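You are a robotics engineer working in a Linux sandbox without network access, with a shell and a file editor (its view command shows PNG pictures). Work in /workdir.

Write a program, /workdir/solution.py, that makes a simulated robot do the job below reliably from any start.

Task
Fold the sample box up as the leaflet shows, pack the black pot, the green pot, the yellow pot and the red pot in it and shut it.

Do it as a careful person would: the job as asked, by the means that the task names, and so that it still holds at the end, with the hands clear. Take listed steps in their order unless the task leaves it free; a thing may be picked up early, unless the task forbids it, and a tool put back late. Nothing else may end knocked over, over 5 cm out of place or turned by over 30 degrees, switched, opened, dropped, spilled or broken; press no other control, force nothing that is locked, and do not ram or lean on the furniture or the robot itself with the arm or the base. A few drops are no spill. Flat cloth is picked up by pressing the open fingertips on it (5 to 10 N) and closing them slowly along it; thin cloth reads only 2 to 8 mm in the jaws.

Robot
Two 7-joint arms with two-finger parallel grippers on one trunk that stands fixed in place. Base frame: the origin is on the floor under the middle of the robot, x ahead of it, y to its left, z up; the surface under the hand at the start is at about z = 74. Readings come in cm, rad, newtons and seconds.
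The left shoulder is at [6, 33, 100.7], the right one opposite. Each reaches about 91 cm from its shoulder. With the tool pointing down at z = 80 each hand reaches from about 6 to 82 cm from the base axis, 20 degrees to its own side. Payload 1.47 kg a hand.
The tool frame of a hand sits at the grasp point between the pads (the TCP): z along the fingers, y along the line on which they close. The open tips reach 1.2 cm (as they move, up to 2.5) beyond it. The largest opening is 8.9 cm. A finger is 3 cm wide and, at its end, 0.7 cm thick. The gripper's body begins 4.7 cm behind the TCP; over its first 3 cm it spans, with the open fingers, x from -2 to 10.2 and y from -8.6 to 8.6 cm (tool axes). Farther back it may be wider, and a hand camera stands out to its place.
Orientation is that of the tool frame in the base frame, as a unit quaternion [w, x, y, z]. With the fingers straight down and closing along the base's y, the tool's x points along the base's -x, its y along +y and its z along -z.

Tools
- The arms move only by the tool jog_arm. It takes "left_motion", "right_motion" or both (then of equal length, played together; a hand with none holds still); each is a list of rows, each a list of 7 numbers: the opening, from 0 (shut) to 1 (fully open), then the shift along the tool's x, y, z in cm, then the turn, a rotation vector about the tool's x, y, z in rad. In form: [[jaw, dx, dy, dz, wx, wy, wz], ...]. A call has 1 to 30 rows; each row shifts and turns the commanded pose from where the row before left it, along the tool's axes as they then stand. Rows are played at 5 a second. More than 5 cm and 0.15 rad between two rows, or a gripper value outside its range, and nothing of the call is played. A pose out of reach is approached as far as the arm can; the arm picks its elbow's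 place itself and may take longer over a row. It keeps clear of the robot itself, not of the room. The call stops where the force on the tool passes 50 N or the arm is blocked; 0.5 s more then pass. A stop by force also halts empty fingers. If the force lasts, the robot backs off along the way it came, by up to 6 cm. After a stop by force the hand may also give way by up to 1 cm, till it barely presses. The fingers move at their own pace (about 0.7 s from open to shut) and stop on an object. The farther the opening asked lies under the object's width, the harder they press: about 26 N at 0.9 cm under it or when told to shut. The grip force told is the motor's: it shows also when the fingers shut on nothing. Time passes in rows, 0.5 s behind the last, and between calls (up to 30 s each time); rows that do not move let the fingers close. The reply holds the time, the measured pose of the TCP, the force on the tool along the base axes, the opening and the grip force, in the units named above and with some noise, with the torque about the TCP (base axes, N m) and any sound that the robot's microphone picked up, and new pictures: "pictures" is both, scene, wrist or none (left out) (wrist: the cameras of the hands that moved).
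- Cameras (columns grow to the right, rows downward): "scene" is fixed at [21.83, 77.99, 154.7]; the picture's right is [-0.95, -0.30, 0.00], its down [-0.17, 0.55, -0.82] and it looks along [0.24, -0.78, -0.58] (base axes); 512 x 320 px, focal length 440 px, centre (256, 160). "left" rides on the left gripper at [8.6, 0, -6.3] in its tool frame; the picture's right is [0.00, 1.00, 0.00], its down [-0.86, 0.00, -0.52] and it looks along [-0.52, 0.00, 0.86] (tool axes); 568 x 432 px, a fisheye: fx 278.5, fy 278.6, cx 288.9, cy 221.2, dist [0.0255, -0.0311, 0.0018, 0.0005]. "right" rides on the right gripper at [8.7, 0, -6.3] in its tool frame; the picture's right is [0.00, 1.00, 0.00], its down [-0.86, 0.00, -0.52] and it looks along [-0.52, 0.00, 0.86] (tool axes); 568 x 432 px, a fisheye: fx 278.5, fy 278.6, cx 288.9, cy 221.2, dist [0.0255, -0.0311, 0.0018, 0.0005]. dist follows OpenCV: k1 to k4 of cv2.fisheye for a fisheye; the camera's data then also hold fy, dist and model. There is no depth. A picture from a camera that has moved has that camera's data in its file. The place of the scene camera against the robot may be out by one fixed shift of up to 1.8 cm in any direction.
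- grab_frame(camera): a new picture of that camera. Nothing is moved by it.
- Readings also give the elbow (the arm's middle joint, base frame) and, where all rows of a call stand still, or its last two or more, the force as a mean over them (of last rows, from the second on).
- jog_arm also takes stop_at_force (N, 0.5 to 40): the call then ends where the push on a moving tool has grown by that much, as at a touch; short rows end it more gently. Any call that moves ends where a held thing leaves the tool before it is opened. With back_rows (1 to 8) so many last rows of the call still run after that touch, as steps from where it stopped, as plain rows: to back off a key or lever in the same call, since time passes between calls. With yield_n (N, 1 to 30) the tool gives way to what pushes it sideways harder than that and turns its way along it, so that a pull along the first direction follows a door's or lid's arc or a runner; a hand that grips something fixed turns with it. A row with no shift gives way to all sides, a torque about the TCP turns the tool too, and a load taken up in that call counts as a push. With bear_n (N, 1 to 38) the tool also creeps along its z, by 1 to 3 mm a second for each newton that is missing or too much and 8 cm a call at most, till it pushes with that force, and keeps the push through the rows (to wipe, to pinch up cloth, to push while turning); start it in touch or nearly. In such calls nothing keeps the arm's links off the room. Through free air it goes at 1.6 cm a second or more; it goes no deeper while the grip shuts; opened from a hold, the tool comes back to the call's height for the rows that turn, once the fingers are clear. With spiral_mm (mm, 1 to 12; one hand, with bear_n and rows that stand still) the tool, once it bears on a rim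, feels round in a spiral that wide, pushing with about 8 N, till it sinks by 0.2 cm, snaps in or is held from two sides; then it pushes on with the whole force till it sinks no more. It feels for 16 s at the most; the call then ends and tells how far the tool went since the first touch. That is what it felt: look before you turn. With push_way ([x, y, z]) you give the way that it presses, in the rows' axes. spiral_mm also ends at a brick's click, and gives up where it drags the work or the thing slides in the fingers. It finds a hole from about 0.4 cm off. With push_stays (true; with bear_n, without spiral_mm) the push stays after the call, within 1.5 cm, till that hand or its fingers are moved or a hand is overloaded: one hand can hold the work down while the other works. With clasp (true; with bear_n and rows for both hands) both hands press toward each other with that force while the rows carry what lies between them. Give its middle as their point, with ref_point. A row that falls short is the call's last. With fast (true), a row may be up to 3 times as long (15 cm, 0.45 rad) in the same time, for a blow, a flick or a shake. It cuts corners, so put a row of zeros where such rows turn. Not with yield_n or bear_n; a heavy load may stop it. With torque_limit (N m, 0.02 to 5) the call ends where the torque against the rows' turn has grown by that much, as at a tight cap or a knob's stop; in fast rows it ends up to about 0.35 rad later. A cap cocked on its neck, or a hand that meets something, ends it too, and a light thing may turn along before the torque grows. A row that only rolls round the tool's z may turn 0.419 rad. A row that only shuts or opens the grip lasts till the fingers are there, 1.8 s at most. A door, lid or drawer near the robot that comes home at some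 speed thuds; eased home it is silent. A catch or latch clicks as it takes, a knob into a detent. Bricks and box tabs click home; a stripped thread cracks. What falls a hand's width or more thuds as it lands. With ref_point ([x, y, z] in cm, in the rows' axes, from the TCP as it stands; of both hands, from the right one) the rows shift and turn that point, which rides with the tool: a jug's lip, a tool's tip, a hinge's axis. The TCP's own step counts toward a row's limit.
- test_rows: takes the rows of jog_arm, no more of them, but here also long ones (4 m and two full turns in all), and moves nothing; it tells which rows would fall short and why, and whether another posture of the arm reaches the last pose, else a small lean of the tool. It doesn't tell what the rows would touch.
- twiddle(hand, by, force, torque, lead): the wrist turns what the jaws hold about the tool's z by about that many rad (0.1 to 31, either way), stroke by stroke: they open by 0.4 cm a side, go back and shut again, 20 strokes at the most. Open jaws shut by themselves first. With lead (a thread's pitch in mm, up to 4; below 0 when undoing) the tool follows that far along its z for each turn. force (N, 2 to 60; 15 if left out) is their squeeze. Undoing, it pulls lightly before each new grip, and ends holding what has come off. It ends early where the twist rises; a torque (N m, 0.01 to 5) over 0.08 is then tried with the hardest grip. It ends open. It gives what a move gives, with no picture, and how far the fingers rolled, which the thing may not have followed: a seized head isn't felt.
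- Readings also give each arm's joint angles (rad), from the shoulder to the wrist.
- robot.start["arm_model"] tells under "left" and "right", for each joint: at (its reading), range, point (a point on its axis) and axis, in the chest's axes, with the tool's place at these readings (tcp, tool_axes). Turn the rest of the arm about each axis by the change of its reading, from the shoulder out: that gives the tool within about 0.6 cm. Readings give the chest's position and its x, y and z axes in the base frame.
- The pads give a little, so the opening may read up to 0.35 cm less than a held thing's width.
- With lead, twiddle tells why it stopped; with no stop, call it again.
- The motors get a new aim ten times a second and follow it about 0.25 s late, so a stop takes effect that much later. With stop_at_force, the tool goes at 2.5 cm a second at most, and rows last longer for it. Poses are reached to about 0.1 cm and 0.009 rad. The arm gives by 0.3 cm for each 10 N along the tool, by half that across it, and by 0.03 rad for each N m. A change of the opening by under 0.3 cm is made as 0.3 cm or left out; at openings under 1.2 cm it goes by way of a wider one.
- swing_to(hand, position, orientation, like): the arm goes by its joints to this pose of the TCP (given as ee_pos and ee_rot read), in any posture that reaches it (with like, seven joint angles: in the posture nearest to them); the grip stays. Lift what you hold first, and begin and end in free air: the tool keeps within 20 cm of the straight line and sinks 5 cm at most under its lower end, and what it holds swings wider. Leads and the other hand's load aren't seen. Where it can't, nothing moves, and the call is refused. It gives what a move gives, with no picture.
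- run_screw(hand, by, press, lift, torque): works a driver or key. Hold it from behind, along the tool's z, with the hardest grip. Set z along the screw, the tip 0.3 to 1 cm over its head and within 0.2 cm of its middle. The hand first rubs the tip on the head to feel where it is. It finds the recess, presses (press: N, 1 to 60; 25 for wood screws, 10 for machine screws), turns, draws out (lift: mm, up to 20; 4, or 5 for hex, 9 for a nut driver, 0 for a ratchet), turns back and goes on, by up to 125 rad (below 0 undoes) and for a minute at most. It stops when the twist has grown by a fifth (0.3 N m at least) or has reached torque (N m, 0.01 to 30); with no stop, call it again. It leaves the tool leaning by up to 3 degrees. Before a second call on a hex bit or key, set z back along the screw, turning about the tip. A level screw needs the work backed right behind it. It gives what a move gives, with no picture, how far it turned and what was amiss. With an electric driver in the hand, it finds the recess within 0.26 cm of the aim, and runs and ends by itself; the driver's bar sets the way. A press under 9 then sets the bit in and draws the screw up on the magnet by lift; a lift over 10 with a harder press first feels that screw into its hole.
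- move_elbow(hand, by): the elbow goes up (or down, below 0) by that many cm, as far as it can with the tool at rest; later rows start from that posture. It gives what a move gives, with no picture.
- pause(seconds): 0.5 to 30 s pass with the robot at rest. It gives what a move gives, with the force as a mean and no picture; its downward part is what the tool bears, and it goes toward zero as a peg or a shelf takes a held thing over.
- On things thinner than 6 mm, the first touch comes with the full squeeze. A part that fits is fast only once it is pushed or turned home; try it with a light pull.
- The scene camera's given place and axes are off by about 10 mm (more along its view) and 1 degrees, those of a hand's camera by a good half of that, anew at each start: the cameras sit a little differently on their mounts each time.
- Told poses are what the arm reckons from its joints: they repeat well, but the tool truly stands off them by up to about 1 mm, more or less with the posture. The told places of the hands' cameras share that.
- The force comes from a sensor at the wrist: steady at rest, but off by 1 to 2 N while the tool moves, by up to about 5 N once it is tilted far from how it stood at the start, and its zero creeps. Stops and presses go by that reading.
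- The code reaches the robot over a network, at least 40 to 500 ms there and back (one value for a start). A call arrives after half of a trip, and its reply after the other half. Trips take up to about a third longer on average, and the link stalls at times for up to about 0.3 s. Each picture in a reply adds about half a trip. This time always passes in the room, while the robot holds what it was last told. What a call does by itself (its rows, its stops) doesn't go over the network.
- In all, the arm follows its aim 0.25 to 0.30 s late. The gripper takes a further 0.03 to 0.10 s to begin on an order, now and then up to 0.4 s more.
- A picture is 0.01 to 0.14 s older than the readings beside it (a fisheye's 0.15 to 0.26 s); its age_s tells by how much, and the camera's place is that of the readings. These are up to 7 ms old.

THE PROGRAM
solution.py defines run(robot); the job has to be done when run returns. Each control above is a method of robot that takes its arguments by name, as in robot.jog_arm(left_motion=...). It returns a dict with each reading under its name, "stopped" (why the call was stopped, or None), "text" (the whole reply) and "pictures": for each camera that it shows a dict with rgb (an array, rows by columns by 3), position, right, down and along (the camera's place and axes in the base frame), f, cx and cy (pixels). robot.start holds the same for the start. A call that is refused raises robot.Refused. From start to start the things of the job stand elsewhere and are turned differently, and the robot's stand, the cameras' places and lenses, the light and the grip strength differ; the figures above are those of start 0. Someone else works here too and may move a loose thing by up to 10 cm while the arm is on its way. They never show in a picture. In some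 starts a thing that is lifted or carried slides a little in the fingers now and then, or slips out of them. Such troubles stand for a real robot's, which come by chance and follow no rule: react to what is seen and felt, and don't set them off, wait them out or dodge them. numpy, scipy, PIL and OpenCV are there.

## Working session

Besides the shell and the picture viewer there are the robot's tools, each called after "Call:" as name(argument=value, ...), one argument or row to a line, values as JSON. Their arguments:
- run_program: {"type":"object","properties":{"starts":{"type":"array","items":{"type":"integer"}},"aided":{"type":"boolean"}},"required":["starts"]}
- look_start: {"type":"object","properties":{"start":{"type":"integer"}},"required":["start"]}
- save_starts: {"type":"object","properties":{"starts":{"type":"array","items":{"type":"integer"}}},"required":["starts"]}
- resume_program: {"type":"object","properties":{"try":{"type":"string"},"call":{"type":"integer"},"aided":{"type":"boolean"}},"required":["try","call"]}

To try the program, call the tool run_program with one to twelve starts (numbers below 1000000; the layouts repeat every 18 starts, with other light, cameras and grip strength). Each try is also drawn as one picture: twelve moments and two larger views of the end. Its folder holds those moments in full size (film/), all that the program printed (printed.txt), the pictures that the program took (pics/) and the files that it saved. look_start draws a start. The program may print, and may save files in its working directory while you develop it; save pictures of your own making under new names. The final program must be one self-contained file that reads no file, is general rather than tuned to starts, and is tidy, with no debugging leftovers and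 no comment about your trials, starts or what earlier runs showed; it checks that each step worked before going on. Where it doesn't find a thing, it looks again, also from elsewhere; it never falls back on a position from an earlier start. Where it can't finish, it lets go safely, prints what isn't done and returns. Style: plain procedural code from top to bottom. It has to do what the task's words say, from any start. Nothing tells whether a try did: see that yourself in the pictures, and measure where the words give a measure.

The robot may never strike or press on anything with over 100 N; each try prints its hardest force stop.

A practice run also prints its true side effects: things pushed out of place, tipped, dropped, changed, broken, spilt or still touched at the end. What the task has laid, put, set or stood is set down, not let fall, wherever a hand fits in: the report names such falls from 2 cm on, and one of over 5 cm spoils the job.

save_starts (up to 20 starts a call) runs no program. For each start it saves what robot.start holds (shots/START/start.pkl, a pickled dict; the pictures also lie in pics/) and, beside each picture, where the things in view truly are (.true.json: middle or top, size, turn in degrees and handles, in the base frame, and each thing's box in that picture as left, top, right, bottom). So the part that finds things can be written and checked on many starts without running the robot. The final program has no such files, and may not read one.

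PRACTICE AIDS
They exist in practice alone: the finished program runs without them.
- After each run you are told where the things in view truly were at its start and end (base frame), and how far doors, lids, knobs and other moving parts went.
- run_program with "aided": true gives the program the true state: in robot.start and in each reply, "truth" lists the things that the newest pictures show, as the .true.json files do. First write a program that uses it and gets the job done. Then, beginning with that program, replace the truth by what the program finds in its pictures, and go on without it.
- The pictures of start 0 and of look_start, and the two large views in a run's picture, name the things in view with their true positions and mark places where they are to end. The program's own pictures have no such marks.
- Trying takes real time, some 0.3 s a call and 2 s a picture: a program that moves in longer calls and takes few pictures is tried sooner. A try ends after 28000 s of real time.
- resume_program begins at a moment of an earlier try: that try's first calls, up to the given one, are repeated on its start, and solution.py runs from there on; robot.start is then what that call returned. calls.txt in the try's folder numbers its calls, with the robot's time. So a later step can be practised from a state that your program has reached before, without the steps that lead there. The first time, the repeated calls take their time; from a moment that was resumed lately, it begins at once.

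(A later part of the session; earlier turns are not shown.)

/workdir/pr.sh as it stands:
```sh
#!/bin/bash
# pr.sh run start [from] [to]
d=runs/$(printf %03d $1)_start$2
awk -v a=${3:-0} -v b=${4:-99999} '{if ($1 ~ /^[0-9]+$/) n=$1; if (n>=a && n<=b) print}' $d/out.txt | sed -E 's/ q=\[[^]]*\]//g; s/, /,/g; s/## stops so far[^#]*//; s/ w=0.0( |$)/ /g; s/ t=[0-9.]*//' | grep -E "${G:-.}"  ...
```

Call:
run_program(
  starts=[1,2,5,14,17,3],
  aided=true,
)

```text
start 1: the program ran to its end; ended at 111 s after 60 calls; force stops 0; side effects: none; picture: runs/045_start1/film.png
truly, at the start (base frame, cm): sample box middle [34.7, -13.6, 74.1], turned -6.0 degrees; black pot middle [54.8, -4.4, 75.2], turned -26.0 degrees; sample box inside top [34.8, -13.5, 74.3], turned -6.0 degrees; green pot middle [50.2, 19.9, 75.2], turned 35.0 degrees; yellow pot middle [55.1, 7.9, 75.2], turned -29.0 degrees; red pot middle [54.4, -12.2, 75.2], turned 117.0 degrees; sample box right front ear middle [44.3, -25.9, 74.1], turned to -0.0 degrees (shut 90.0, open 0.0); sample box right side middle [45.4, -14.7, 74.1], turned to -0.0 degrees (shut 90.0, open 0.0); sample box front wall middle [33.6, -24.8, 74.1], turned to -0.0 degrees (shut 90.0, open 0.0); sample box lid flap middle [38.0, 18.4, 74.1], turned to 0.0 degrees (shut 90.0, open 0.0); sample box wall top middle [33.3, -27.7, 74.1], turned to -0.0 degrees (shut 90.0, open 0.0); sample box inner wall middle [33.0, -30.5, 74.1], turned to -0.0 degrees (shut 90.0, open 0.0); sample box right lid wing middle [46.6, 7.5, 74.1], turned to 0.0 degrees (shut 90.0, open 0.0); sample box lid middle [37.0, 8.2, 74.1], turned to 0.0 degrees (shut 90.0, open 0.0); sample box left lid wing middle [27.4,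 9.5, 74.1], turned to 0.0 degrees (shut 90.0, open 0.0); sample box right back ear middle [46.5, -3.6, 74.1], turned to 0.0 degrees (shut 90.0, open 0.0)
truly, at the end (base frame, cm): sample box middle [34.9, -13.6, 74.1], turned -6.0 degrees; black pot middle [54.8, -4.4, 75.2], turned -26.0 degrees; sample box inside top [34.9, -13.5, 74.3], turned -6.0 degrees; green pot middle [50.2, 19.9, 75.2], turned 35.0 degrees; yellow pot middle [55.1, 7.9, 75.2], turned -29.0 degrees; red pot middle [54.4, -12.2, 75.2], turned 117.0 degrees; sample box left front ear middle [23.3, -23.8, 75.1], turned to 0.0 degrees (shut 90.0, open 0.0); sample box left lid wing middle [27.4, 9.5, 74.2], turned to -0.0 degrees (shut 90.0, open 0.0); sample box front wall middle [33.8, -24.8, 74.2], turned to 0.0 degrees (shut 90.0, open 0.0); sample box lid middle [37.0, 8.2, 74.2], turned to -0.1 degrees (shut 90.0, open 0.0); sample box wall top middle [33.5, -27.7, 74.2], turned to -0.0 degrees (shut 90.0, open 0.0); sample box left back ear middle [25.5, -1.5, 75.1], turned to 0.1 degrees (shut 90.0, open 0.0); sample box left side middle [24.4, -12.6, 75.1], turned to 21.6 degrees (shut 90.0, open 0.0); sample box inner wall middle [33.2, -30.5, 74.2], turned to -0.0 degrees (shut 90.0, open 0.0); sample box back wall middle [36.0, -2.5, 74.2], turned to 0.1 degrees (shut 90.0, open 0.0); sample box lid flap middle [38.1, 18.4, 74.2], turned to -0.0 degrees (shut 90.0, open 0.0)
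truly, parts that move: sample box right front ear turns from 90 (shut) to 0 (open) degrees: -0 at the start, -0 to -0 on the way, 0 at the end; sample box right side turns from 90 (shut) to 0 (open) degrees: -0 at the start, -0 to 0.2 on the way, 0.2 at the end; sample box front wall turns from 90 (shut) to 0 (open) degrees: -0 at the start, -0 to -0 on the way, 0 at the end; sample box lid flap turns from 90 (shut) to 0 (open) degrees: 0 at the start, 0 to 0 on the way, -0 at the end; sample box wall top turns from 90 (shut) to 0 (open) degrees: -0 at the start, -0 to -0 on the way, -0 at the end; sample box inner wall turns from 90 (shut) to 0 (open) degrees: -0 at the start, -0 to -0 on the way, -0 at the end; sample box right lid wing turns from 90 (shut) to 0 (open) degrees: 0 at the start, 0 to 0 on the way, 0 at the end; sample box lid turns from 90 (shut) to 0 (open) degrees: 0 at the start, -0.1 to 0 on the way, -0.1 at the end
fold_side: a pose was out of reach
fold_side: a pose was out of reach
fold_side: a pose was out of reach
fold_side: a pose was out of reach
fold_side: a pose was out of reach
Not done: could not fold the near side

start 2: the program ran to its end; ended at 615 s after 239 calls; force stops 0; side effects: sb box front is still touched; sb box inner is still touched; picture: runs/045_start2/film.png
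truly, at the start (base frame, cm): sample box middle [46.2, -13.4, 74.1], turned 0.0 degrees; black pot middle [69.9, -6.7, 75.2], turned -136.0 degrees; sample box inside top [46.2, -13.3, 74.3], turned 0.0 degrees; green pot middle [63.2, -4.7, 75.2], turned 101.0 degrees; yellow pot middle [64.3, -19.2, 75.2], turned -63.0 degrees; red pot middle [73.7, -26.8, 75.2], turned -101.0 degrees; sample box inner wall middle [46.2, -30.4, 74.1], turned to -0.0 degrees (shut 90.0, open 0.0); sample box wall top middle [46.2, -27.5, 74.1], turned to -0.0 degrees (shut 90.0, open 0.0); sample box front wall middle [46.2, -24.7, 74.1], turned to -0.0 degrees (shut 90.0, open 0.0); sample box left lid wing middle [36.6, 8.9, 74.1], turned to 0.0 degrees (shut 90.0, open 0.0); sample box left front ear middle [35.5, -24.7, 74.1], turned to -0.0 degrees (shut 90.0, open 0.0); sample box right front ear middle [56.9, -24.7, 74.1], turned to -0.0 degrees (shut 90.0, open 0.0); sample box lid middle [46.3, 8.5, 74.1], turned to 0.0 degrees (shut 90.0, open 0.0); sample box left back ear middle [35.6, -2.2, 74.1], turned to 0.0 degrees (shut 90.0, open 0.0); sample box back wall middle [46.3, -2.2, 74.1], turned to -0.0 degrees (shut 90.0, open 0.0); sample box lid flap middle [46.3, 18.7, 74.1], turned to 0.0 degrees (shut 90.0, open 0.0)
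truly, at the end (base frame, cm): sample box middle [60.9, -25.1, 90.4], turned -2.0 degrees; sample box inside top [60.8, -25.0, 90.5], turned -2.0 degrees; green pot middle [70.0, 0.8, 75.2], turned 101.0 degrees; sample box wall top middle [59.3, -33.4, 95.5], turned to 59.3 degrees (shut 90.0, open 0.0); sample box inner wall middle [59.9, -33.1, 93.2], turned to 120.2 degrees (shut 90.0, open 0.0); sample box front wall middle [60.0, -33.7, 92.9], turned to 90.5 degrees (shut 90.0, open 0.0); sample box right front ear middle [65.0, -33.6, 94.1], turned to 90.0 degrees (shut 90.0, open 0.0); sample box left side middle [52.4, -24.9, 90.9], turned to 90.5 degrees (shut 90.0, open 0.0); sample box right side middle [68.2, -25.4, 94.8], turned to 90.5 degrees (shut 90.0, open 0.0); sample box left back ear middle [55.4, -16.6, 91.5], turned to 90.3 degrees (shut 90.0, open 0.0); sample box right back ear middle [65.7, -17.0, 94.0], turned to 91.4 degrees (shut 90.0, open 0.0); sample box back wall middle [61.5, -14.2, 89.1], turned to -28.4 degrees (shut 90.0, open 0.0); sample box lid flap middle [64.6, 3.8, 79.0], turned to 1.2 degrees (shut 90.0, open 0.0); sample box lid middle [63.1, -5.0, 84.0], turned to -1.7 degrees (shut 90.0, open 0.0); sample box left lid wing middle [53.7, -4.4, 81.5], turned to 0.0 degrees (shut 90.0, open 0.0); sample box right lid wing middle [72.5, -5.0, 86.1], turned to 1.1 degrees (shut 90.0, open 0.0)
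truly, parts that move: sample box inner wall turns from 90 (shut) to 0 (open) degrees: -0 at the start, -0.7 to 127 on the way, 120.2 at the end; sample box wall top turns from 90 (shut) to 0 (open) degrees: -0 at the start, -0.6 to 60.8 on the way, 59.3 at the end; sample box front wall turns from 90 (shut) to 0 (open) degrees: -0 at the start, -0.2 to 90.8 on the way, 90.5 at the end; sample box left lid wing turns from 90 (shut) to 0 (open) degrees: 0 at the start, 0 to 0 on the way, 0 at the end; sample box left front ear turns from 90 (shut) to 0 (open) degrees: -0 at the start, -26.6 to 160.8 on the way, 90 at the end; sample box right front ear turns from 90 (shut) to 0 (open) degrees: -0 at the start, -26.7 to 163.3 on the way, 90 at the end; sample box lid turns from 90 (shut) to 0 (open) degrees: 0 at the start, -3.7 to 0.1 on the way, -1.7 at the end; sample box left back ear turns from 90 (shut) to 0 (open) degrees: 0 at the start, -26.5 to 162.7 on the way, 90.3 at the end
fold_front: the tabs did not click home
fold_front: the tabs did not click home
fold_front: a move was stopped (stopped in row 3 (right hand): the held thing left the tool; the commanded pose is now the measured one)
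Not done: these pots were not found: yellow, green, black, red

start 5: the program ran to its end; ended at 491 s after 178 calls; force stops 2, the hardest at 53 N; side effects: sb box front is still touched; sb box inner is still touched; picture: runs/045_start5/film.png
truly, at the start (base frame, cm): sample box middle [44.7, -10.9, 74.1], turned 10.0 degrees; black pot middle [58.7, -27.6, 75.2], turned -53.0 degrees; sample box inside top [44.7, -10.7, 74.3], turned 10.0 degrees; green pot middle [63.7, -5.5, 75.2], turned -119.0 degrees; yellow pot middle [67.7, -15.5, 75.2], turned -81.0 degrees; red pot middle [63.7, 9.7, 75.2], turned 36.0 degrees; sample box lid middle [40.8, 10.7, 74.1], turned to 0.0 degrees (shut 90.0, open 0.0); sample box right lid wing middle [50.2, 12.7, 74.1], turned to 0.0 degrees (shut 90.0, open 0.0); sample box lid flap middle [38.9, 20.7, 74.1], turned to 0.0 degrees (shut 90.0, open 0.0); sample box back wall middle [42.7, 0.1, 74.1], turned to -0.0 degrees (shut 90.0, open 0.0); sample box right back ear middle [53.2, 2.0, 74.1], turned to 0.0 degrees (shut 90.0, open 0.0); sample box left lid wing middle [31.2, 9.2, 74.1], turned to 0.0 degrees (shut 90.0, open 0.0); sample box left back ear middle [32.2, -1.8, 74.1], turned to 0.0 degrees (shut 90.0, open 0.0); sample box left front ear middle [36.2, -23.9, 74.1], turned to -0.0 degrees (shut 90.0, open 0.0); sample box wall top middle [47.3, -24.8, 74.1], turned to -0.0 degrees (shut 90.0, open 0.0); sample box front wall middle [46.7, -22.0, 74.1], turned to -0.0 degrees (shut 90.0, open 0.0)
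truly, at the end (base frame, cm): sample box middle [35.0, -8.6, 91.0], turned 0.0 degrees; black pot middle [58.7, -27.6, 75.2], turned -53.0 degrees; sample box inside top [35.0, -8.4, 91.2], turned 0.0 degrees; green pot middle [63.7, -5.5, 75.2], turned -119.0 degrees; yellow pot middle [67.7, -15.5, 75.2], turned -81.0 degrees; red pot middle [63.7, 9.7, 75.2], turned 36.0 degrees; sample box wall top middle [34.0, -16.8, 96.2], turned to 63.9 degrees (shut 90.0, open 0.0); sample box inner wall middle [34.4, -16.6, 93.9], turned to 115.8 degrees (shut 90.0, open 0.0); sample box front wall middle [34.4, -17.2, 93.6], turned to 90.3 degrees (shut 90.0, open 0.0); sample box right front ear middle [39.6, -16.9, 94.6], turned to 89.8 degrees (shut 90.0, open 0.0); sample box lid flap middle [35.5, 23.6, 89.6], turned to 0.0 degrees (shut 90.0, open 0.0); sample box lid middle [35.3, 13.4, 90.2], turned to -1.1 degrees (shut 90.0, open 0.0); sample box right side middle [42.6, -8.6, 95.0], turned to 88.1 degrees (shut 90.0, open 0.0); sample box left side middle [26.4, -8.5, 92.1], turned to 88.1 degrees (shut 90.0, open 0.0); sample box left lid wing middle [25.8, 13.8, 88.5], turned to 0.0 degrees (shut 90.0, open 0.0); sample box right lid wing middle [44.8, 13.6, 92.0], turned to 0.2 degrees (shut 90.0, open 0.0)
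truly, parts that move: sample box lid turns from 90 (shut) to 0 (open) degrees: 0 at the start, -1.1 to 0 on the way, -1.1 at the end; sample box right lid wing turns from 90 (shut) to 0 (open) degrees: 0 at the start, 0 to 0.2 on the way, 0.2 at the end; sample box lid flap turns from 90 (shut) to 0 (open) degrees: 0 at the start, 0 to 0 on the way, 0 at the end; sample box back wall turns from 90 (shut) to 0 (open) degrees: -0 at the start, -2.4 to 0.2 on the way, -2.4 at the end; sample box right back ear turns from 90 (shut) to 0 (open) degrees: 0 at the start, -25.7 to 162.1 on the way, 90.1 at the end; sample box left lid wing turns from 90 (shut) to 0 (open) degrees: 0 at the start, 0 to 0 on the way, 0 at the end; sample box left back ear turns from 90 (shut) to 0 (open) degrees: 0 at the start, -22.9 to 162.9 on the way, 90.6 at the end; sample box left front ear turns from 90 (shut) to 0 (open) degrees: -0 at the start, -22.9 to 162.8 on the way, 89.8 at the end
fold_front: a move was stopped (stopped in row 2 (right hand): the force on the tool passed its limit at 53 N (the readings are from after the stop); the commanded pose is now the measured one)
fold_front: a move was stopped (stopped in row 1 (right hand): the force on the tool passed its limit at 53 N (the readings are from after the stop); the commanded pose is now the measured one)
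fold_front: a move was stopped (stopped in row 10 (right hand): the held thing left the tool; the commanded pose is now the measured one)
Not done: the box was not found

start 14: the program ran to its end; ended at 965 s after 371 calls; force stops 3, the hardest at 56 N; side effects: none; picture: runs/045_start14/film.png
truly, at the start (base frame, cm): sample box middle [50.5, -0.4, 74.1], turned 39.0 degrees; black pot middle [69.9, 11.7, 75.2], turned -139.0 degrees; sample box inside top [50.4, -0.3, 74.3], turned 39.0 degrees; green pot middle [70.6, 4.1, 75.2], turned 155.0 degrees; yellow pot middle [74.0, -8.3, 75.2], turned 20.0 degrees; red pot middle [71.5, -14.5, 75.2], turned -86.0 degrees; sample box left front ear middle [49.2, -15.9, 74.1], turned to -0.0 degrees (shut 90.0, open 0.0); sample box back wall middle [43.4, 8.4, 74.1], turned to -0.0 degrees (shut 90.0, open 0.0); sample box inner wall middle [61.1, -13.6, 74.1], turned to -0.0 degrees (shut 90.0, open 0.0); sample box right back ear middle [51.8, 15.0, 74.1], turned to 0.0 degrees (shut 90.0, open 0.0); sample box lid middle [36.7, 16.7, 74.1], turned to -0.0 degrees (shut 90.0, open 0.0); sample box wall top middle [59.3, -11.4, 74.1], turned to -0.0 degrees (shut 90.0, open 0.0); sample box right lid wing middle [44.1, 23.0, 74.1], turned to 0.0 degrees (shut 90.0, open 0.0); sample box front wall middle [57.5, -9.1, 74.1], turned to -0.0 degrees (shut 90.0, open 0.0); sample box left side middle [42.1, -7.1, 74.1], turned to 0.0 degrees (shut 90.0, open 0.0); sample box left back ear middle [35.1, 1.6, 74.1], turned to 0.0 degrees (shut 90.0, open 0.0)
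truly, at the end (base frame, cm): sample box inside top [47.5, -1.2, 74.3], turned 0.0 degrees; sample box wall top middle [47.6, -9.7, 79.3], turned to 84.1 degrees (shut 90.0, open 0.0); sample box inner wall middle [47.6, -9.4, 76.8], turned to 95.0 degrees (shut 90.0, open 0.0); sample box front wall middle [47.6, -10.1, 76.7], turned to 89.5 degrees (shut 90.0, open 0.0); sample box lid flap middle [47.6, -9.0, 76.5], turned to 88.2 degrees (shut 90.0, open 0.0); sample box lid middle [47.5, -0.9, 78.9], turned to 92.1 degrees (shut 90.0, open 0.0); sample box left side middle [39.4, -1.4, 76.7], turned to 89.5 degrees (shut 90.0, open 0.0); sample box right lid wing middle [55.1, -1.1, 76.9], turned to 94.7 degrees (shut 90.0, open 0.0); sample box right side middle [55.7, -1.4, 76.7], turned to 89.5 degrees (shut 90.0, open 0.0); sample box back wall middle [47.5, 7.3, 76.7], turned to 90.2 degrees (shut 90.0, open 0.0)
truly, parts that move: sample box left front ear turns from 90 (shut) to 0 (open) degrees: -0 at the start, -23.6 to 164.8 on the way, 89.6 at the end; sample box back wall turns from 90 (shut) to 0 (open) degrees: -0 at the start, -0.2 to 90.5 on the way, 90.2 at the end; sample box inner wall turns from 90 (shut) to 0 (open) degrees: -0 at the start, -0 to 110.4 on the way, 95 at the end; sample box right back ear turns from 90 (shut) to 0 (open) degrees: 0 at the start, -26.9 to 160 on the way, 90.1 at the end; sample box lid turns from 90 (shut) to 0 (open) degrees: -0 at the start, -0.2 to 92.1 on the way, 92.1 at the end; sample box wall top turns from 90 (shut) to 0 (open) degrees: -0 at the start, -5.8 to 84.4 on the way, 84.1 at the end; sample box right lid wing turns from 90 (shut) to 0 (open) degrees: 0 at the start, 0 to 164.6 on the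 way, 94.7 at the end; sample box front wall turns from 90 (shut) to 0 (open) degrees: -0 at the start, -0.2 to 91.5 on the way, 89.5 at the end
fold_front: a move was stopped (stopped in row 3 (right hand): the force on the tool passed its limit at 51 N (the readings are from after the stop); the commanded pose is now the measured one)
fold_front: a move was stopped (stopped in row 1 (right hand): the force on the tool passed its limit at 52 N (the readings are from after the stop); the commanded pose is now the measured one)
fold_front: a move was stopped (stopped in row 2 (right hand): the force on the tool passed its limit at 56 N (the readings are from after the stop); the commanded pose is now the measured one)

start 17: the program ran to its end; ended at 569 s after 229 calls; force stops 5, the hardest at 62 N; side effects: none; picture: runs/045_start17/film.png
truly, at the start (base frame, cm): sample box middle [44.5, -11.1, 74.1], turned 153.0 degrees; black pot middle [51.6, 14.6, 75.2], turned -137.0 degrees; sample box inside top [44.4, -11.2, 74.3], turned 153.0 degrees; green pot middle [66.6, -2.3, 75.2], turned 9.0 degrees; yellow pot middle [47.0, 28.6, 75.2], turned 152.0 degrees; red pot middle [65.7, -13.6, 75.2], turned 30.0 degrees; sample box back wall middle [39.5, -21.1, 74.1], turned to -0.0 degrees (shut 90.0, open 0.0); sample box left back ear middle [49.1, -25.9, 74.1], turned to 0.0 degrees (shut 90.0, open 0.0); sample box left side middle [54.1, -15.9, 74.1], turned to -0.0 degrees (shut 90.0, open 0.0); sample box right back ear middle [30.0, -16.3, 74.1], turned to 0.0 degrees (shut 90.0, open 0.0); sample box right side middle [34.9, -6.3, 74.1], turned to -0.0 degrees (shut 90.0, open 0.0); sample box lid middle [34.7, -30.7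, 74.1], turned to 0.0 degrees (shut 90.0, open 0.0); sample box front wall middle [49.6, -1.0, 74.1], turned to -0.0 degrees (shut 90.0, open 0.0); sample box right front ear middle [40.0, 3.8, 74.1], turned to -0.0 degrees (shut 90.0, open 0.0); sample box left lid wing middle [43.2, -35.3, 74.1], turned to 0.0 degrees (shut 90.0, open 0.0); sample box inner wall middle [52.1, 4.1, 74.1], turned to -0.0 degrees (shut 90.0, open 0.0)
truly, at the end (base frame, cm): sample box middle [37.9, -1.9, 74.2], turned 179.0 degrees; black pot middle [56.6, 16.1, 75.2], turned -137.0 degrees; sample box inside top [37.9, -2.1, 74.3], turned 179.0 degrees; green pot middle [66.6, -2.3, 75.2], turned 9.0 degrees; yellow pot middle [47.0, 28.6, 75.2], turned 152.0 degrees; red pot middle [65.7, -13.6, 75.2], turned 30.0 degrees; sample box inner wall middle [38.1, 10.5, 81.2], turned to 32.8 degrees (shut 90.0, open 0.0); sample box wall top middle [38.1, 10.1, 78.5], turned to 0.2 degrees (shut 90.0, open 0.0); sample box right front ear middle [32.5, 6.5, 77.0], turned to 90.3 degrees (shut 90.0, open 0.0); sample box front wall middle [38.1, 8.3, 76.2], turned to 52.1 degrees (shut 90.0, open 0.0); sample box right back ear middle [32.1, -10.2, 77.0], turned to 88.6 degrees (shut 90.0, open 0.0); sample box left front ear middle [43.6, 6.2, 77.1], turned to 91.7 degrees (shut 90.0, open 0.0); sample box right lid wing middle [27.7, -23.9, 74.2], turned to 0.0 degrees (shut 90.0, open 0.0); sample box right side middle [29.4, -1.7, 76.7], turned to 83.5 degrees (shut 90.0, open 0.0); sample box lid middle [37.4, -23.8, 74.1], turned to 0.0 degrees (shut 90.0, open 0.0); sample box back wall middle [37.6, -13.1, 74.2], turned to -0.0 degrees (shut 90.0, open 0.0)
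truly, parts that move: sample box back wall turns from 90 (shut) to 0 (open) degrees: -0 at the start, -0.3 to 0.2 on the way, -0 at the end; sample box left back ear turns from 90 (shut) to 0 (open) degrees: 0 at the start, -21.3 to 164.1 on the way, 90.7 at the end; sample box left side turns from 90 (shut) to 0 (open) degrees: -0 at the start, -0 to 143.8 on the way, 82.5 at the end; sample box right back ear turns from 90 (shut) to 0 (open) degrees: 0 at the start, -21.7 to 160.5 on the way, 88.6 at the end; sample box right side turns from 90 (shut) to 0 (open) degrees: -0 at the start, -0.1 to 143.9 on the way, 83.5 at the end; sample box lid turns from 90 (shut) to 0 (open) degrees: 0 at the start, -0.2 to 0.2 on the way, 0 at the end; sample box front wall turns from 90 (shut) to 0 (open) degrees: -0 at the start, -0.2 to 91.6 on the way, 52.1 at the end; sample box right front ear turns from 90 (shut) to 0 (open) degrees: -0 at the start, -21.8 to 162.2 on the way, 90.3 at the end
fold_front: a move was stopped (stopped in row 4 (left hand): the force on the tool passed its limit at 50 N (the readings are from after the stop); the commanded pose is now the measured one)
fold_front: a move was stopped (stopped in row 2 (left hand): the force on the tool passed its limit at 62 N (the readings are from after the stop); the commanded pose is now the measured one)
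fold_front: a move was stopped (stopped in row 8 (left hand): the force on the tool passed its limit at 53 N (the readings are from after the stop); the commanded pose is now the measured one)
fold_front: a move was stopped (stopped in row 9 (left hand): the force on the tool passed its limit at 51 N (the readings are from after the stop); the commanded pose is now the measured one)
fold_front: a move was stopped (stopped in row 1 (left hand): the force on the tool passed its limit at 51 N (the readings are from after the stop); the commanded pose is now the measured one)
Not done: could not fold the front wall, inner wall

start 3: the program ran to its end; ended at 270 s after 102 calls; force stops 5, the hardest at 64 N; side effects: none; picture: runs/045_start3/film.png
truly, at the start (base frame, cm): sample box middle [35.7, -0.2, 74.1], turned -160.0 degrees; black pot middle [55.9, 1.4, 75.2], turned 150.0 degrees; sample box inside top [35.7, -0.4, 74.3], turned -160.0 degrees; green pot middle [58.6, 11.6, 75.2], turned -14.0 degrees; yellow pot middle [54.5, 21.3, 75.2], turned 19.0 degrees; red pot middle [58.2, -12.2, 75.2], turned 171.0 degrees; sample box lid middle [43.2, -20.8, 74.1], turned to 0.0 degrees (shut 90.0, open 0.0); sample box back wall middle [39.5, -10.8, 74.1], turned to -0.0 degrees (shut 90.0, open 0.0); sample box left lid wing middle [52.4, -17.8, 74.1], turned to 0.0 degrees (shut 90.0, open 0.0); sample box right lid wing middle [34.3, -24.5, 74.1], turned to 0.0 degrees (shut 90.0, open 0.0); sample box left back ear middle [49.6, -7.0, 74.1], turned to 0.0 degrees (shut 90.0, open 0.0); sample box lid flap middle [46.8, -30.4, 74.1], turned to 0.0 degrees (shut 90.0, open 0.0); sample box right back ear middle [29.5, -14.4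, 74.1], turned to 0.0 degrees (shut 90.0, open 0.0); sample box left front ear middle [41.8, 14.0, 74.1], turned to -0.0 degrees (shut 90.0, open 0.0); sample box inner wall middle [29.8, 15.7, 74.1], turned to -0.0 degrees (shut 90.0, open 0.0); sample box wall top middle [30.8, 13.0, 74.1], turned to -0.0 degrees (shut 90.0, open 0.0)
truly, at the end (base frame, cm): sample box middle [32.3, 5.9, 74.1], turned -180.0 degrees; black pot middle [55.9, 1.4, 75.2], turned 150.0 degrees; sample box inside top [32.3, 5.7, 74.3], turned -180.0 degrees; green pot middle [58.6, 11.6, 75.2], turned -14.0 degrees; yellow pot middle [54.5, 21.3, 75.2], turned 19.0 degrees; red pot middle [58.2, -12.2, 75.2], turned 171.0 degrees; sample box right front ear middle [23.4, 17.0, 76.7], turned to -9.5 degrees (shut 90.0, open 0.0); sample box right back ear middle [23.6, -5.3, 76.7], turned to -9.5 degrees (shut 90.0, open 0.0); sample box right side middle [24.0, 5.8, 76.7], turned to 86.0 degrees (shut 90.0, open 0.0); sample box right lid wing middle [22.8, -16.5, 74.2], turned to 0.0 degrees (shut 90.0, open 0.0); sample box front wall middle [32.3, 17.1, 74.2], turned to 0.1 degrees (shut 90.0, open 0.0); sample box lid middle [32.5, -16.1, 74.2], turned to -0.1 degrees (shut 90.0, open 0.0); sample box wall top middle [32.2, 20.0, 74.2], turned to -0.0 degrees (shut 90.0, open 0.0); sample box inner wall middle [32.2, 22.8, 74.2], turned to -0.0 degrees (shut 90.0, open 0.0); sample box back wall middle [32.4, -5.4, 74.2], turned to 0.1 degrees (shut 90.0, open 0.0); sample box left front ear middle [41.2, 17.1, 76.7], turned to -12.5 degrees (shut 90.0, open 0.0)
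truly, parts that move: sample box lid turns from 90 (shut) to 0 (open) degrees: 0 at the start, -0.2 to 0.2 on the way, -0.1 at the end; sample box back wall turns from 90 (shut) to 0 (open) degrees: -0 at the start, -0.4 to 0.2 on the way, 0.1 at the end; sample box left lid wing turns from 90 (shut) to 0 (open) degrees: 0 at the start, 0 to 0.1 on the way, 0.1 at the end; sample box right lid wing turns from 90 (shut) to 0 (open) degrees: 0 at the start, 0 to 0 on the way, 0 at the end; sample box left back ear turns from 90 (shut) to 0 (open) degrees: 0 at the start, -27.3 to 0.2 on the way, -12.4 at the end; sample box lid flap turns from 90 (shut) to 0 (open) degrees: 0 at the start, 0 to 0 on the way, 0 at the end; sample box right back ear turns from 90 (shut) to 0 (open) degrees: 0 at the start, -22.5 to 0.2 on the way, -9.5 at the end; sample box left front ear turns from 90 (shut) to 0 (open) degrees: -0 at the start, -27.3 to 0.2 on the way, -12.5 at the end
fold_ears: a move was stopped (stopped in row 7 (left hand): the force on the tool passed its limit at 60 N (the readings are from after the stop); the commanded pose is now the measured one)
fold_ears: a move was stopped (stopped in row 7 (left hand): the force on the tool passed its limit at 56 N (the readings are from after the stop); the commanded pose is now the measured one)
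fold_ears: a move was stopped (stopped in row 7 (left hand): the force on the tool passed its limit at 64 N (the readings are from after the stop); the commanded pose is now the measured one)
fold_ears: a move was stopped (stopped in row 7 (left hand): the force on the tool passed its limit at 62 N (the readings are from after the stop); the commanded pose is now the measured one)
fold_ears: a move was stopped (stopped in row 7 (left hand): the force on the tool passed its limit at 62 N (the readings are from after the stop); the commanded pose is now the measured one)
Not done: could not fold the near back ear, far back ear
```

```bash
cd /workdir; W=260 ./pr.sh 45 1 10 60
```

```text
10 survey.feel_table | r tip=[0.01,-3.88,0.32] e=[0.0,0.1,3.3] F=[-0.2,-0.0,0.8] STOP stopped in row 13 (right hand): the force on the tool changed by as much as was asked; the commanded pose now 
11 survey.feel_table.travel | r tip=[0.06,-3.97,15.32] e=[0.0,-0.1,0.0] F=[-0.2,0.3,0.2] 
12 survey.survey_views.travel | l tip=[-1.99,21.44,12.99] e=[-0.1,0.0,-0.0] F=[-0.4,0.2,-0.1] | r tip=[0.99,-10.5,12.92] e=[0.1,-0.1,-0.1] F=[-0.1,0.2,0.4] 
13 survey.survey_views.snap TRUE  box=[34.7,-13.6],-6.0
14 survey.survey_views.snap TRUE  box=[34.7,-13.6],-6.0
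   FIT [34.83,-13.75,-5.62] 1307 1.0  3.1s {'left': [0.13,-0.04,0.24,-0.07,0.75,-0.68],'right': [0.46,-0.18,-0.27,0.26,-0.01,0.39]}
15 look.go_to_lookouts.travel | l tip=[-5.58,20.09,19.05] e=[-0.1,0.1,0.0] F=[-0.5,-0.0,0.1] | r tip=[-5.42,-10.12,18.95] e=[0.1,-0.1,-0.1] F=[0.1,-0.3,0.4] 
16 look.snap TRUE  box=[34.7,-13.6],-6.0
17 look.snap TRUE  box=[34.7,-13.6],-6.0
   FIT [34.76,-13.66,-5.62] 526 1.0  0.2s 
18 hold_down.come_down.travel | l tip=[5.34,1.65,9.23] e=[-0.2,0.0,-0.0] F=[-0.3,0.1,0.5] | r tip=[-13.13,-0.08,9.07] e=[0.0,-0.1,0.0] F=[0.0,0.0,0.0] 
19 hold_down.come_down.move | l tip=[5.23,1.66,1.99] e=[-0.3,0.1,0.1] F=[-0.4,-0.1,0.1] | r tip=[-13.17,-0.1,2.18] e=[-0.0,-0.1,-0.0] F=[-0.3,-0.2,0.7] 
20 hold_down.press.move | l tip=[5.18,1.75,0.46] e=[0.4,-0.7,2.2] F=[-1.7,-1.3,30.7] 
21 lift_edge.feel_edge.move | r tip=[-13.18,-0.09,0.25] e=[0.1,0.0,0.2] F=[0.7,-2.3,7.6] 
22 lift_edge.feel_edge.move | r tip=[-15.4,-0.06,-0.01] e=[-0.0,-0.1,-0.1] F=[-0.1,0.4,-0.3] 
23 lift_edge.feel_edge.move | r tip=[-14.72,-0.06,0.07] e=[-0.5,-0.1,-0.1] F=[-16.3,0.8,2.7] 
24 fold_panel.lift_edge.move | r tip=[-14.71,-0.06,0.07] e=[-0.8,-0.3,-0.2] F=[-18.9,-1.7,2.5] 
25 fold_panel.lift_edge.move | r tip=[-12.8,-0.09,3.96] e=[-0.5,-0.1,0.3] F=[-17.1,-3.5,13.2] 
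26 fold_panel.lift_edge.move | r tip=[-15.28,0.0,3.51] e=[-0.1,0.0,-0.0] F=[-0.3,0.3,-0.1] 
27 fold_panel.push_up.move | r tip=[-15.29,-3.29,3.2] e=[-4.7,3.4,-0.3] F=[0.0,-0.1,0.5] ## right hand out of reach,approached as far as the arm can: row 3 (row 3: the arm would meet the robot's body; short by 0.4 cm and 0.017 rad)
PRINT fold_side: a pose was out of reach
28 look.go_to_lookouts.travel | l tip=[-5.85,20.18,17.65] e=[-0.3,0.2,-1.3] F=[-0.2,-0.1,0.1] | r tip=[-5.49,-9.87,19.02] e=[0.0,0.2,0.0] F=[0.1,-0.1,0.5] 
29 look.go_to_lookouts.travel | l tip=[-5.54,19.98,18.98] e=[-0.0,-0.0,-0.0] F=[-0.2,-0.0,0.1] 
30 work.look.snap TRUE sL=22 box=[34.9,-13.6],-6.0
31 work.look.snap TRUE sL=22 box=[34.9,-13.6],-6.0
   FIT [34.86,-13.67,-5.55] 492 1.0 ns=24 nbe=-2 0.5s 
32 hold_down.come_down.travel | l tip=[5.46,1.67,9.25] e=[-0.1,0.0,0.0] F=[-0.7,-0.1,-0.1] | r tip=[-14.86,-6.03,9.64] e=[0.5,-0.0,0.5] F=[0.2,-0.7,-0.3] ## right hand out of reach,approached as far as the arm can: row 6 (row 6: joint 2,4 at its end (1 is at t
33 hold_down.come_down.travel | r tip=[-14.87,-6.03,9.54] e=[0.5,-0.0,0.4] F=[0.5,-0.7,-0.1] ## right hand out of reach,approached as far as the arm can: row 1 (row 1: joint 2,4 at its end (1 is at the shoulder); short by 0.6 cm and 0.017 rad)
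34 hold_down.come_down.travel | r tip=[-14.87,-5.96,9.52] e=[0.5,0.0,0.4] F=[0.1,-0.5,0.2] ## right hand out of reach,approached as far as the arm can: row 1 (row 1: joint 2,4 at its end (1 is at the shoulder); short by 0.5 cm and 0.017 rad)
PRINT fold_side: a pose was out of reach
35 look.go_to_lookouts.travel | l tip=[5.55,5.63,10.93] e=[10.5,-14.6,-8.2] F=[-0.4,-0.1,0.7] | r tip=[-14.79,-8.88,11.05] e=[-8.8,1.3,-8.0] F=[0.5,-0.4,-0.2] ## right hand out of reach,approached as far as the arm can: row 2 (row 2: joint 2,4 at its end (1 is
36 look.go_to_lookouts.travel | l tip=[-5.45,19.98,19.03] e=[0.0,-0.0,0.0] F=[-0.3,-0.0,-0.1] | r tip=[-5.55,-10.02,19.04] e=[-0.1,-0.0,0.0] F=[-0.1,0.1,0.3] 
37 work.look.snap TRUE sL=22 box=[34.9,-13.6],-6.0
38 work.look.snap TRUE sL=22 box=[34.9,-13.6],-6.0
   FIT [34.84,-13.7,-5.48] 491 1.0 ns=25 0.7s 
39 hold_down.come_down.travel | l tip=[5.46,1.55,9.25] e=[-0.1,-0.1,0.0] F=[-0.5,-0.0,0.5] | r tip=[-14.83,-6.16,9.72] e=[0.5,-0.2,0.6] F=[0.1,-0.5,0.0] ## right hand out of reach,approached as far as the arm can: row 6 (row 6: joint 2,4 at its end (1 is at th
40 hold_down.come_down.travel | r tip=[-14.94,-6.09,9.72] e=[0.4,-0.1,0.6] F=[0.3,-0.3,0.0] ## right hand out of reach,approached as far as the arm can: row 1 (row 1: joint 2,4 at its end (1 is at the shoulder); short by 0.7 cm and 0.017 rad)
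41 hold_down.come_down.travel | r tip=[-14.89,-6.11,9.63] e=[0.4,-0.1,0.5] F=[0.5,-0.6,-0.1] ## right hand out of reach,approached as far as the arm can: row 1 (row 1: joint 2,4 at its end (1 is at the shoulder); short by 0.6 cm and 0.017 rad)
PRINT fold_side: a pose was out of reach
42 look.go_to_lookouts.travel | l tip=[5.5,5.63,10.99] e=[10.5,-14.6,-8.2] F=[-0.4,0.1,0.0] | r tip=[-14.74,-8.99,11.08] e=[-8.7,1.2,-8.0] F=[0.4,-0.6,0.0] ## right hand out of reach,approached as far as the arm can: row 2 (row 2: joint 2,4 at its end (1 is at
43 look.go_to_lookouts.travel | l tip=[-5.57,19.98,18.99] e=[-0.1,-0.0,-0.0] F=[-0.4,-0.1,-0.1] | r tip=[-5.5,-9.97,18.95] e=[0.0,0.0,-0.1] F=[0.2,-0.1,0.5] 
44 work.look.snap TRUE sL=22 box=[34.9,-13.6],-6.0
45 work.look.snap TRUE sL=22 box=[34.9,-13.6],-6.0
   FIT [34.89,-13.67,-5.55] 492 1.0 ns=25 nbe=-2 0.6s 
46 hold_down.come_down.travel | l tip=[5.56,1.53,9.28] e=[0.0,-0.1,0.0] F=[-0.1,-0.6,0.1] | r tip=[-14.81,-6.17,9.75] e=[0.5,-0.2,0.6] F=[0.7,-0.8,0.0] ## right hand out of reach,approached as far as the arm can: row 6 (row 6: joint 2,4 at its end (1 is at the
47 hold_down.come_down.travel | r tip=[-14.94,-6.07,9.63] e=[0.4,-0.1,0.5] F=[0.2,-0.7,0.1] ## right hand out of reach,approached as far as the arm can: row 1 (row 1: joint 2,4 at its end (1 is at the shoulder); short by 0.7 cm and 0.017 rad)
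48 hold_down.come_down.travel | r tip=[-14.91,-6.02,9.66] e=[0.4,-0.0,0.5] F=[0.5,-0.7,-0.2] ## right hand out of reach,approached as far as the arm can: row 1 (row 1: joint 2,4 at its end (1 is at the shoulder); short by 0.6 cm and 0.017 rad)
PRINT fold_side: a pose was out of reach
49 look.go_to_lookouts.travel | l tip=[5.53,5.64,11.01] e=[10.5,-14.6,-8.1] F=[-0.3,-0.0,0.4] | r tip=[-14.8,-8.93,11.1] e=[-8.8,1.2,-8.0] F=[0.4,-0.3,-0.2] ## right hand out of reach,approached as far as the arm can: row 2 (row 2: joint 2,4 at its end (1 is a
50 look.go_to_lookouts.travel | l tip=[-5.5,19.96,18.96] e=[0.0,-0.0,-0.0] F=[0.0,-0.4,-0.2] | r tip=[-5.44,-10.0,18.92] e=[0.1,0.0,-0.1] F=[-0.1,0.1,0.6] 
51 work.look.snap TRUE sL=22 box=[34.9,-13.6],-6.0
52 work.look.snap TRUE sL=22 box=[34.9,-13.6],-6.0
   FIT [34.88,-13.66,-5.55] 492 1.0 ns=25 nbe=-2 0.6s 
53 hold_down.come_down.travel | l tip=[5.49,1.63,9.14] e=[-0.0,0.0,-0.1] F=[-0.5,0.1,0.5] | r tip=[-14.87,-6.17,9.57] e=[0.5,-0.2,0.4] F=[0.6,-0.5,-0.1] ## right hand out of reach,approached as far as the arm can: row 6 (row 6: joint 2,4 at its end (1 is at th
54 hold_down.come_down.travel | r tip=[-14.89,-6.05,9.56] e=[0.5,-0.1,0.4] F=[0.3,-0.3,0.0] ## right hand out of reach,approached as far as the arm can: row 1 (row 1: joint 2,4 at its end (1 is at the shoulder); short by 0.5 cm and 0.017 rad)
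55 hold_down.come_down.travel | r tip=[-14.94,-5.94,9.48] e=[0.4,0.0,0.3] F=[0.5,-0.7,-0.1] ## right hand out of reach,approached as far as the arm can: row 1 (row 1: joint 2,4 at its end (1 is at the shoulder); short by 0.6 cm and 0.017 rad)
56 hold_down.come_down.move | l tip=[5.55,1.58,8.25] e=[0.0,-0.0,6.3] F=[-0.2,0.3,0.2] | r tip=[-14.87,-5.93,9.14] e=[0.5,0.1,6.1] F=[0.3,-0.4,0.6] ## right hand out of reach,approached as far as the arm can: row 2 (row 2: joint 2,4 at its end (1 is at the sho
PRINT fold_side: a pose was out of reach
57 look.go_to_lookouts.travel | l tip=[5.5,9.67,10.98] e=[10.9,-10.6,-8.2] F=[-0.4,0.1,0.2] | r tip=[-14.76,-9.89,11.12] e=[-8.8,0.3,-7.9] F=[0.1,-0.3,-0.2] ## right hand out of reach,approached as far as the arm can: row 3 (row 3: joint 2,4 at its end (1 is a
58 look.go_to_lookouts.travel | l tip=[-5.49,19.98,18.99] e=[0.0,-0.0,-0.0] F=[0.0,0.0,-0.1] | r tip=[-5.55,-9.95,19.05] e=[-0.0,0.0,0.0] F=[0.1,-0.2,0.2] 
59 work.look.snap TRUE sL=22 box=[34.9,-13.6],-6.0
60 work.look.snap TRUE sL=22 box=[34.9,-13.6],-6.0
   FIT [34.88,-13.68,-5.5] 490 1.0 ns=25 nbe=-2 0.7s 
PRINT Not done: could not fold the near side
```

```bash
cd /workdir; G="fold_front|FIT|PRINT|TRUE" W=200 ./pr.sh 45 2 100 200
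```

```text
116 work.look.snap TRUE sL=88 eRF=92 eLF=90 eLB=91 box=[47.9,-5.8],0.0
117 work.look.snap TRUE sL=88 eRF=92 eLF=90 eLB=91 box=[47.9,-5.8],0.0
   FIT [47.99,-5.92,0.07] 502 0.97 ns=87 nfe=91 nbe=88 fs=87 ffe=91 fbe=91 0.5s 
135 fold_front.raise_front.move | r tip=[0.04,-21.05,0.76] e=[0.0,0.1,0.1] F=[-0.1,-0.4,0.0] 
136 fold_front.raise_front.move | r tip=[-0.06,-6.84,5.84] e=[0.0,0.0,0.4] F=[-1.6,-2.1,9.6] 
137 fold_front.raise_front.move | r tip=[0.04,-16.51,8.06] e=[0.0,-0.0,0.1] F=[0.0,0.0,0.2] 
140 fold_front.iron_front.move | r tip=[-0.02,-10.04,6.57] e=[-0.0,-0.0,0.2] F=[0.4,-1.5,2.0] 
141 fold_front.iron_front.move | r tip=[-0.13,-8.4,6.03] e=[0.2,-0.1,0.4] F=[0.1,-4.5,7.5] 
142 fold_front.iron_front.move | r tip=[-0.11,-8.2,5.85] e=[0.5,0.6,1.7] F=[-4.2,-0.4,33.8] 
143 fold_front.iron_front.move | r tip=[0.01,-13.54,11.04] e=[0.0,-0.0,0.0] F=[-0.1,-0.2,0.0] 
144 fold_front.roll_front.travel | r tip=[-0.04,-13.51,6.68] e=[0.0,-0.0,0.1] F=[-0.0,-0.3,0.0] w=5.4
145 fold_front.roll_front.move | r tip=[0.02,-7.83,4.66] e=[0.1,-0.0,0.2] F=[0.2,-1.1,2.0] w=4.72
146 fold_front.roll_front.move | r tip=[-0.02,-7.32,2.87] e=[0.1,0.1,0.1] F=[0.6,0.8,2.3] w=3.16
147 fold_front.roll_front.move | r tip=[-0.02,-7.8,2.05] e=[0.1,0.5,0.2] F=[1.2,8.7,0.0] w=1.32
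148 fold_front.lock_front.move | r tip=[-0.01,-7.97,1.91] e=[0.1,0.4,0.0] F=[3.1,7.6,-0.2] w=0.92
149 fold_front.lock_front.move | r tip=[-0.01,-7.97,1.9] e=[0.1,0.4,0.3] F=[-0.2,4.9,4.1] w=0.92
150 fold_front.lock_front.move | r tip=[-0.01,-7.98,1.89] e=[0.1,0.4,0.6] F=[-4.1,2.6,13.6] w=0.92
151 fold_front.lock_front.move | r tip=[-0.0,-7.98,1.88] e=[0.1,0.4,0.9] F=[-6.4,1.1,20.4] w=0.92
152 fold_front.lock_front.move | r tip=[0.01,-7.99,1.88] e=[0.1,0.4,1.2] F=[-8.5,-0.1,24.9] w=0.92
153 fold_front.lock_front.move | r tip=[0.02,-7.98,1.87] e=[0.1,0.4,1.5] F=[-11.0,-1.3,30.8] w=0.92
154 fold_front.lock_front.move | r tip=[-0.07,-8.35,7.48] e=[0.0,-0.0,0.1] F=[0.1,-0.3,0.2] w=3.52
155 fold_front.lock_front.move | l tip=[-0.74,14.91,9.02] e=[0.0,-0.1,0.1] F=[0.9,-0.9,0.5] | r tip=[0.07,-8.28,8.07] e=[0.1,0.0,0.1] F=[-0.0,-0.3,-0.1] 
156 fold_front.lock_front.move | r tip=[0.03,-8.27,6.57] e=[0.0,0.0,0.1] F=[-0.1,-0.1,0.0] 
PRINT fold_front: the tabs did not click home
160 work.look.snap TRUE sL=88 eRF=89 eLF=89 eLB=91 fw=49 wt=34 iw=71 box=[48.0,-5.6],0.0
161 work.look.snap TRUE sL=88 eRF=89 eLF=89 eLB=91 fw=49 wt=34 iw=71 box=[48.0,-5.6],0.0
   FIT [48.07,-5.73,0.19] 608 0.99 fw=49 wt=47 iw=54 ns=87 nfe=92 nbe=87 fs=87 ffe=91 fbe=90 0.7s 
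165 fold_front.roll_front.travel | r tip=[-0.09,-13.56,6.53] e=[-0.0,-0.0,0.0] F=[0.1,0.1,-0.4] w=5.4
166 fold_front.roll_front.move | r tip=[-0.14,-7.78,4.48] e=[-0.1,0.0,0.0] F=[-0.1,-0.6,0.1] w=4.68
167 fold_front.roll_front.move | r tip=[-0.05,-7.23,3.61] e=[0.0,0.2,0.9] F=[-5.5,0.3,16.9] w=3.96
168 fold_front.roll_front.move | r tip=[-0.08,-8.02,1.92] e=[-0.0,0.3,0.1] F=[1.0,5.5,1.6] w=1.28
169 fold_front.lock_front.move | r tip=[-0.07,-8.2,1.81] e=[0.0,0.1,0.0] F=[0.7,3.8,0.2] w=0.92
170 fold_front.lock_front.move | r tip=[-0.07,-8.2,1.8] e=[0.0,0.1,0.3] F=[-2.5,2.9,6.1] w=0.92
171 fold_front.lock_front.move | r tip=[-0.07,-8.2,1.8] e=[0.0,0.1,0.6] F=[-5.4,1.2,12.9] w=0.92
172 fold_front.lock_front.move | r tip=[-0.06,-8.19,1.79] e=[0.0,0.2,0.9] F=[-8.0,0.0,18.6] w=0.92
173 fold_front.lock_front.move | r tip=[-0.05,-8.19,1.78] e=[0.0,0.2,1.2] F=[-10.7,-1.6,25.5] w=0.92
174 fold_front.lock_front.move | r tip=[-0.04,-8.19,1.78] e=[0.0,0.2,1.5] F=[-10.9,-2.0,29.4] w=0.92
175 fold_front.lock_front.move | r tip=[-0.02,-8.18,1.76] e=[0.1,0.2,1.8] F=[-14.0,-3.6,36.8] w=0.92
176 fold_front.lock_front.move | r tip=[-0.14,-8.4,7.12] e=[-0.1,-0.1,0.1] F=[0.3,-0.4,0.1] w=3.52
177 fold_front.lock_front.move | l tip=[-0.79,14.95,8.96] e=[-0.0,-0.1,0.0] F=[0.9,-1.8,0.3] | r tip=[0.05,-8.33,8.03] e=[0.0,-0.0,0.0] F=[-0.1,-0.3,0.0] 
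178 fold_front.lock_front.move | r tip=[0.03,-8.33,6.56] e=[0.0,-0.0,0.1] F=[-0.1,0.0,0.3] 
PRINT fold_front: the tabs did not click home
182 work.look.snap TRUE sL=88 eRF=90 eLF=90 eLB=91 fw=50 wt=34 iw=72 box=[48.0,-5.5],0.0
183 work.look.snap TRUE sL=88 eRF=90 eLF=90 eLB=91 fw=50 wt=34 iw=72 box=[48.0,-5.5],0.0
   FIT [48.11,-5.69,0.39] 599 1.0 fw=51 wt=45 iw=57 ns=87 nfe=92 nbe=86 fs=87 ffe=91 fbe=89 0.6s 
187 fold_front.roll_front.travel | r tip=[-0.16,-13.5,6.5] e=[-0.1,0.0,-0.0] F=[0.3,0.2,-0.1] w=5.4
188 fold_front.roll_front.move | r tip=[-0.13,-7.78,4.47] e=[-0.0,0.0,0.1] F=[-0.3,-0.1,1.1] w=4.72
189 fold_front.roll_front.move | r tip=[-0.05,-7.17,3.57] e=[0.0,0.3,0.8] F=[-6.8,0.7,16.8] w=4.16
190 fold_front.roll_front.move | r tip=[0.04,-7.09,2.99] e=[0.1,1.2,1.1] F=[-6.3,13.1,18.1] w=3.56
191 fold_front.lock_front.move | r tip=[-0.14,-8.15,1.78] e=[-0.1,0.2,-0.0] F=[0.2,-1.6,0.2] w=1.04 STOP stopped in row 3 (right hand): the held thing left the tool; the commanded pose is now the meas
PRINT fold_front: a move was stopped (stopped in row 3 (right hand): the held thing left the tool; the commanded pose is now the measured one)
194 work.look.snap TRUE sL=91 eRF=90 eLF=90 fw=90 wt=59 iw=121 bw=-2 lid=-2 box=[43.1,-7.4],0.0
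195 work.look.snap TRUE sL=91 eRF=90 eLF=90 fw=90 wt=59 iw=121 bw=-2 lid=-2 box=[43.1,-7.4],0.0
   FIT [45.63,-6.4,-0.31] 130 0.87 fw=68 wt=62 iw=2 ns=87 nfe=92 nbe=86 fs=95 ffe=91 fbe=90 0.7s 
197 make_room.look_for_pots.snap TRUE sL=91 eRF=90 eLF=90 fw=90 wt=59 iw=121 bw=-2 lid=-2 box=[54.7,-8.1],-1.0
198 make_room.look_for_pots.snap TRUE sL=91 eRF=90 eLF=90 fw=90 wt=59 iw=121 bw=-2 lid=-2 box=[54.7,-8.1],-1.0
   FIT [63.05,-9.34,-1.87] 90 0.88 fw=92 wt=46 iw=-10 ns=89 nfe=89 nbe=86 fs=95 ffe=91 fbe=90 0.8s 
200 make_room.look_for_pots.snap TRUE sR=90 sL=91 eRF=90 eLF=90 eRB=92 eLB=91 fw=90 wt=59 iw=120 box=[49.6,-18.0],-1.0
```

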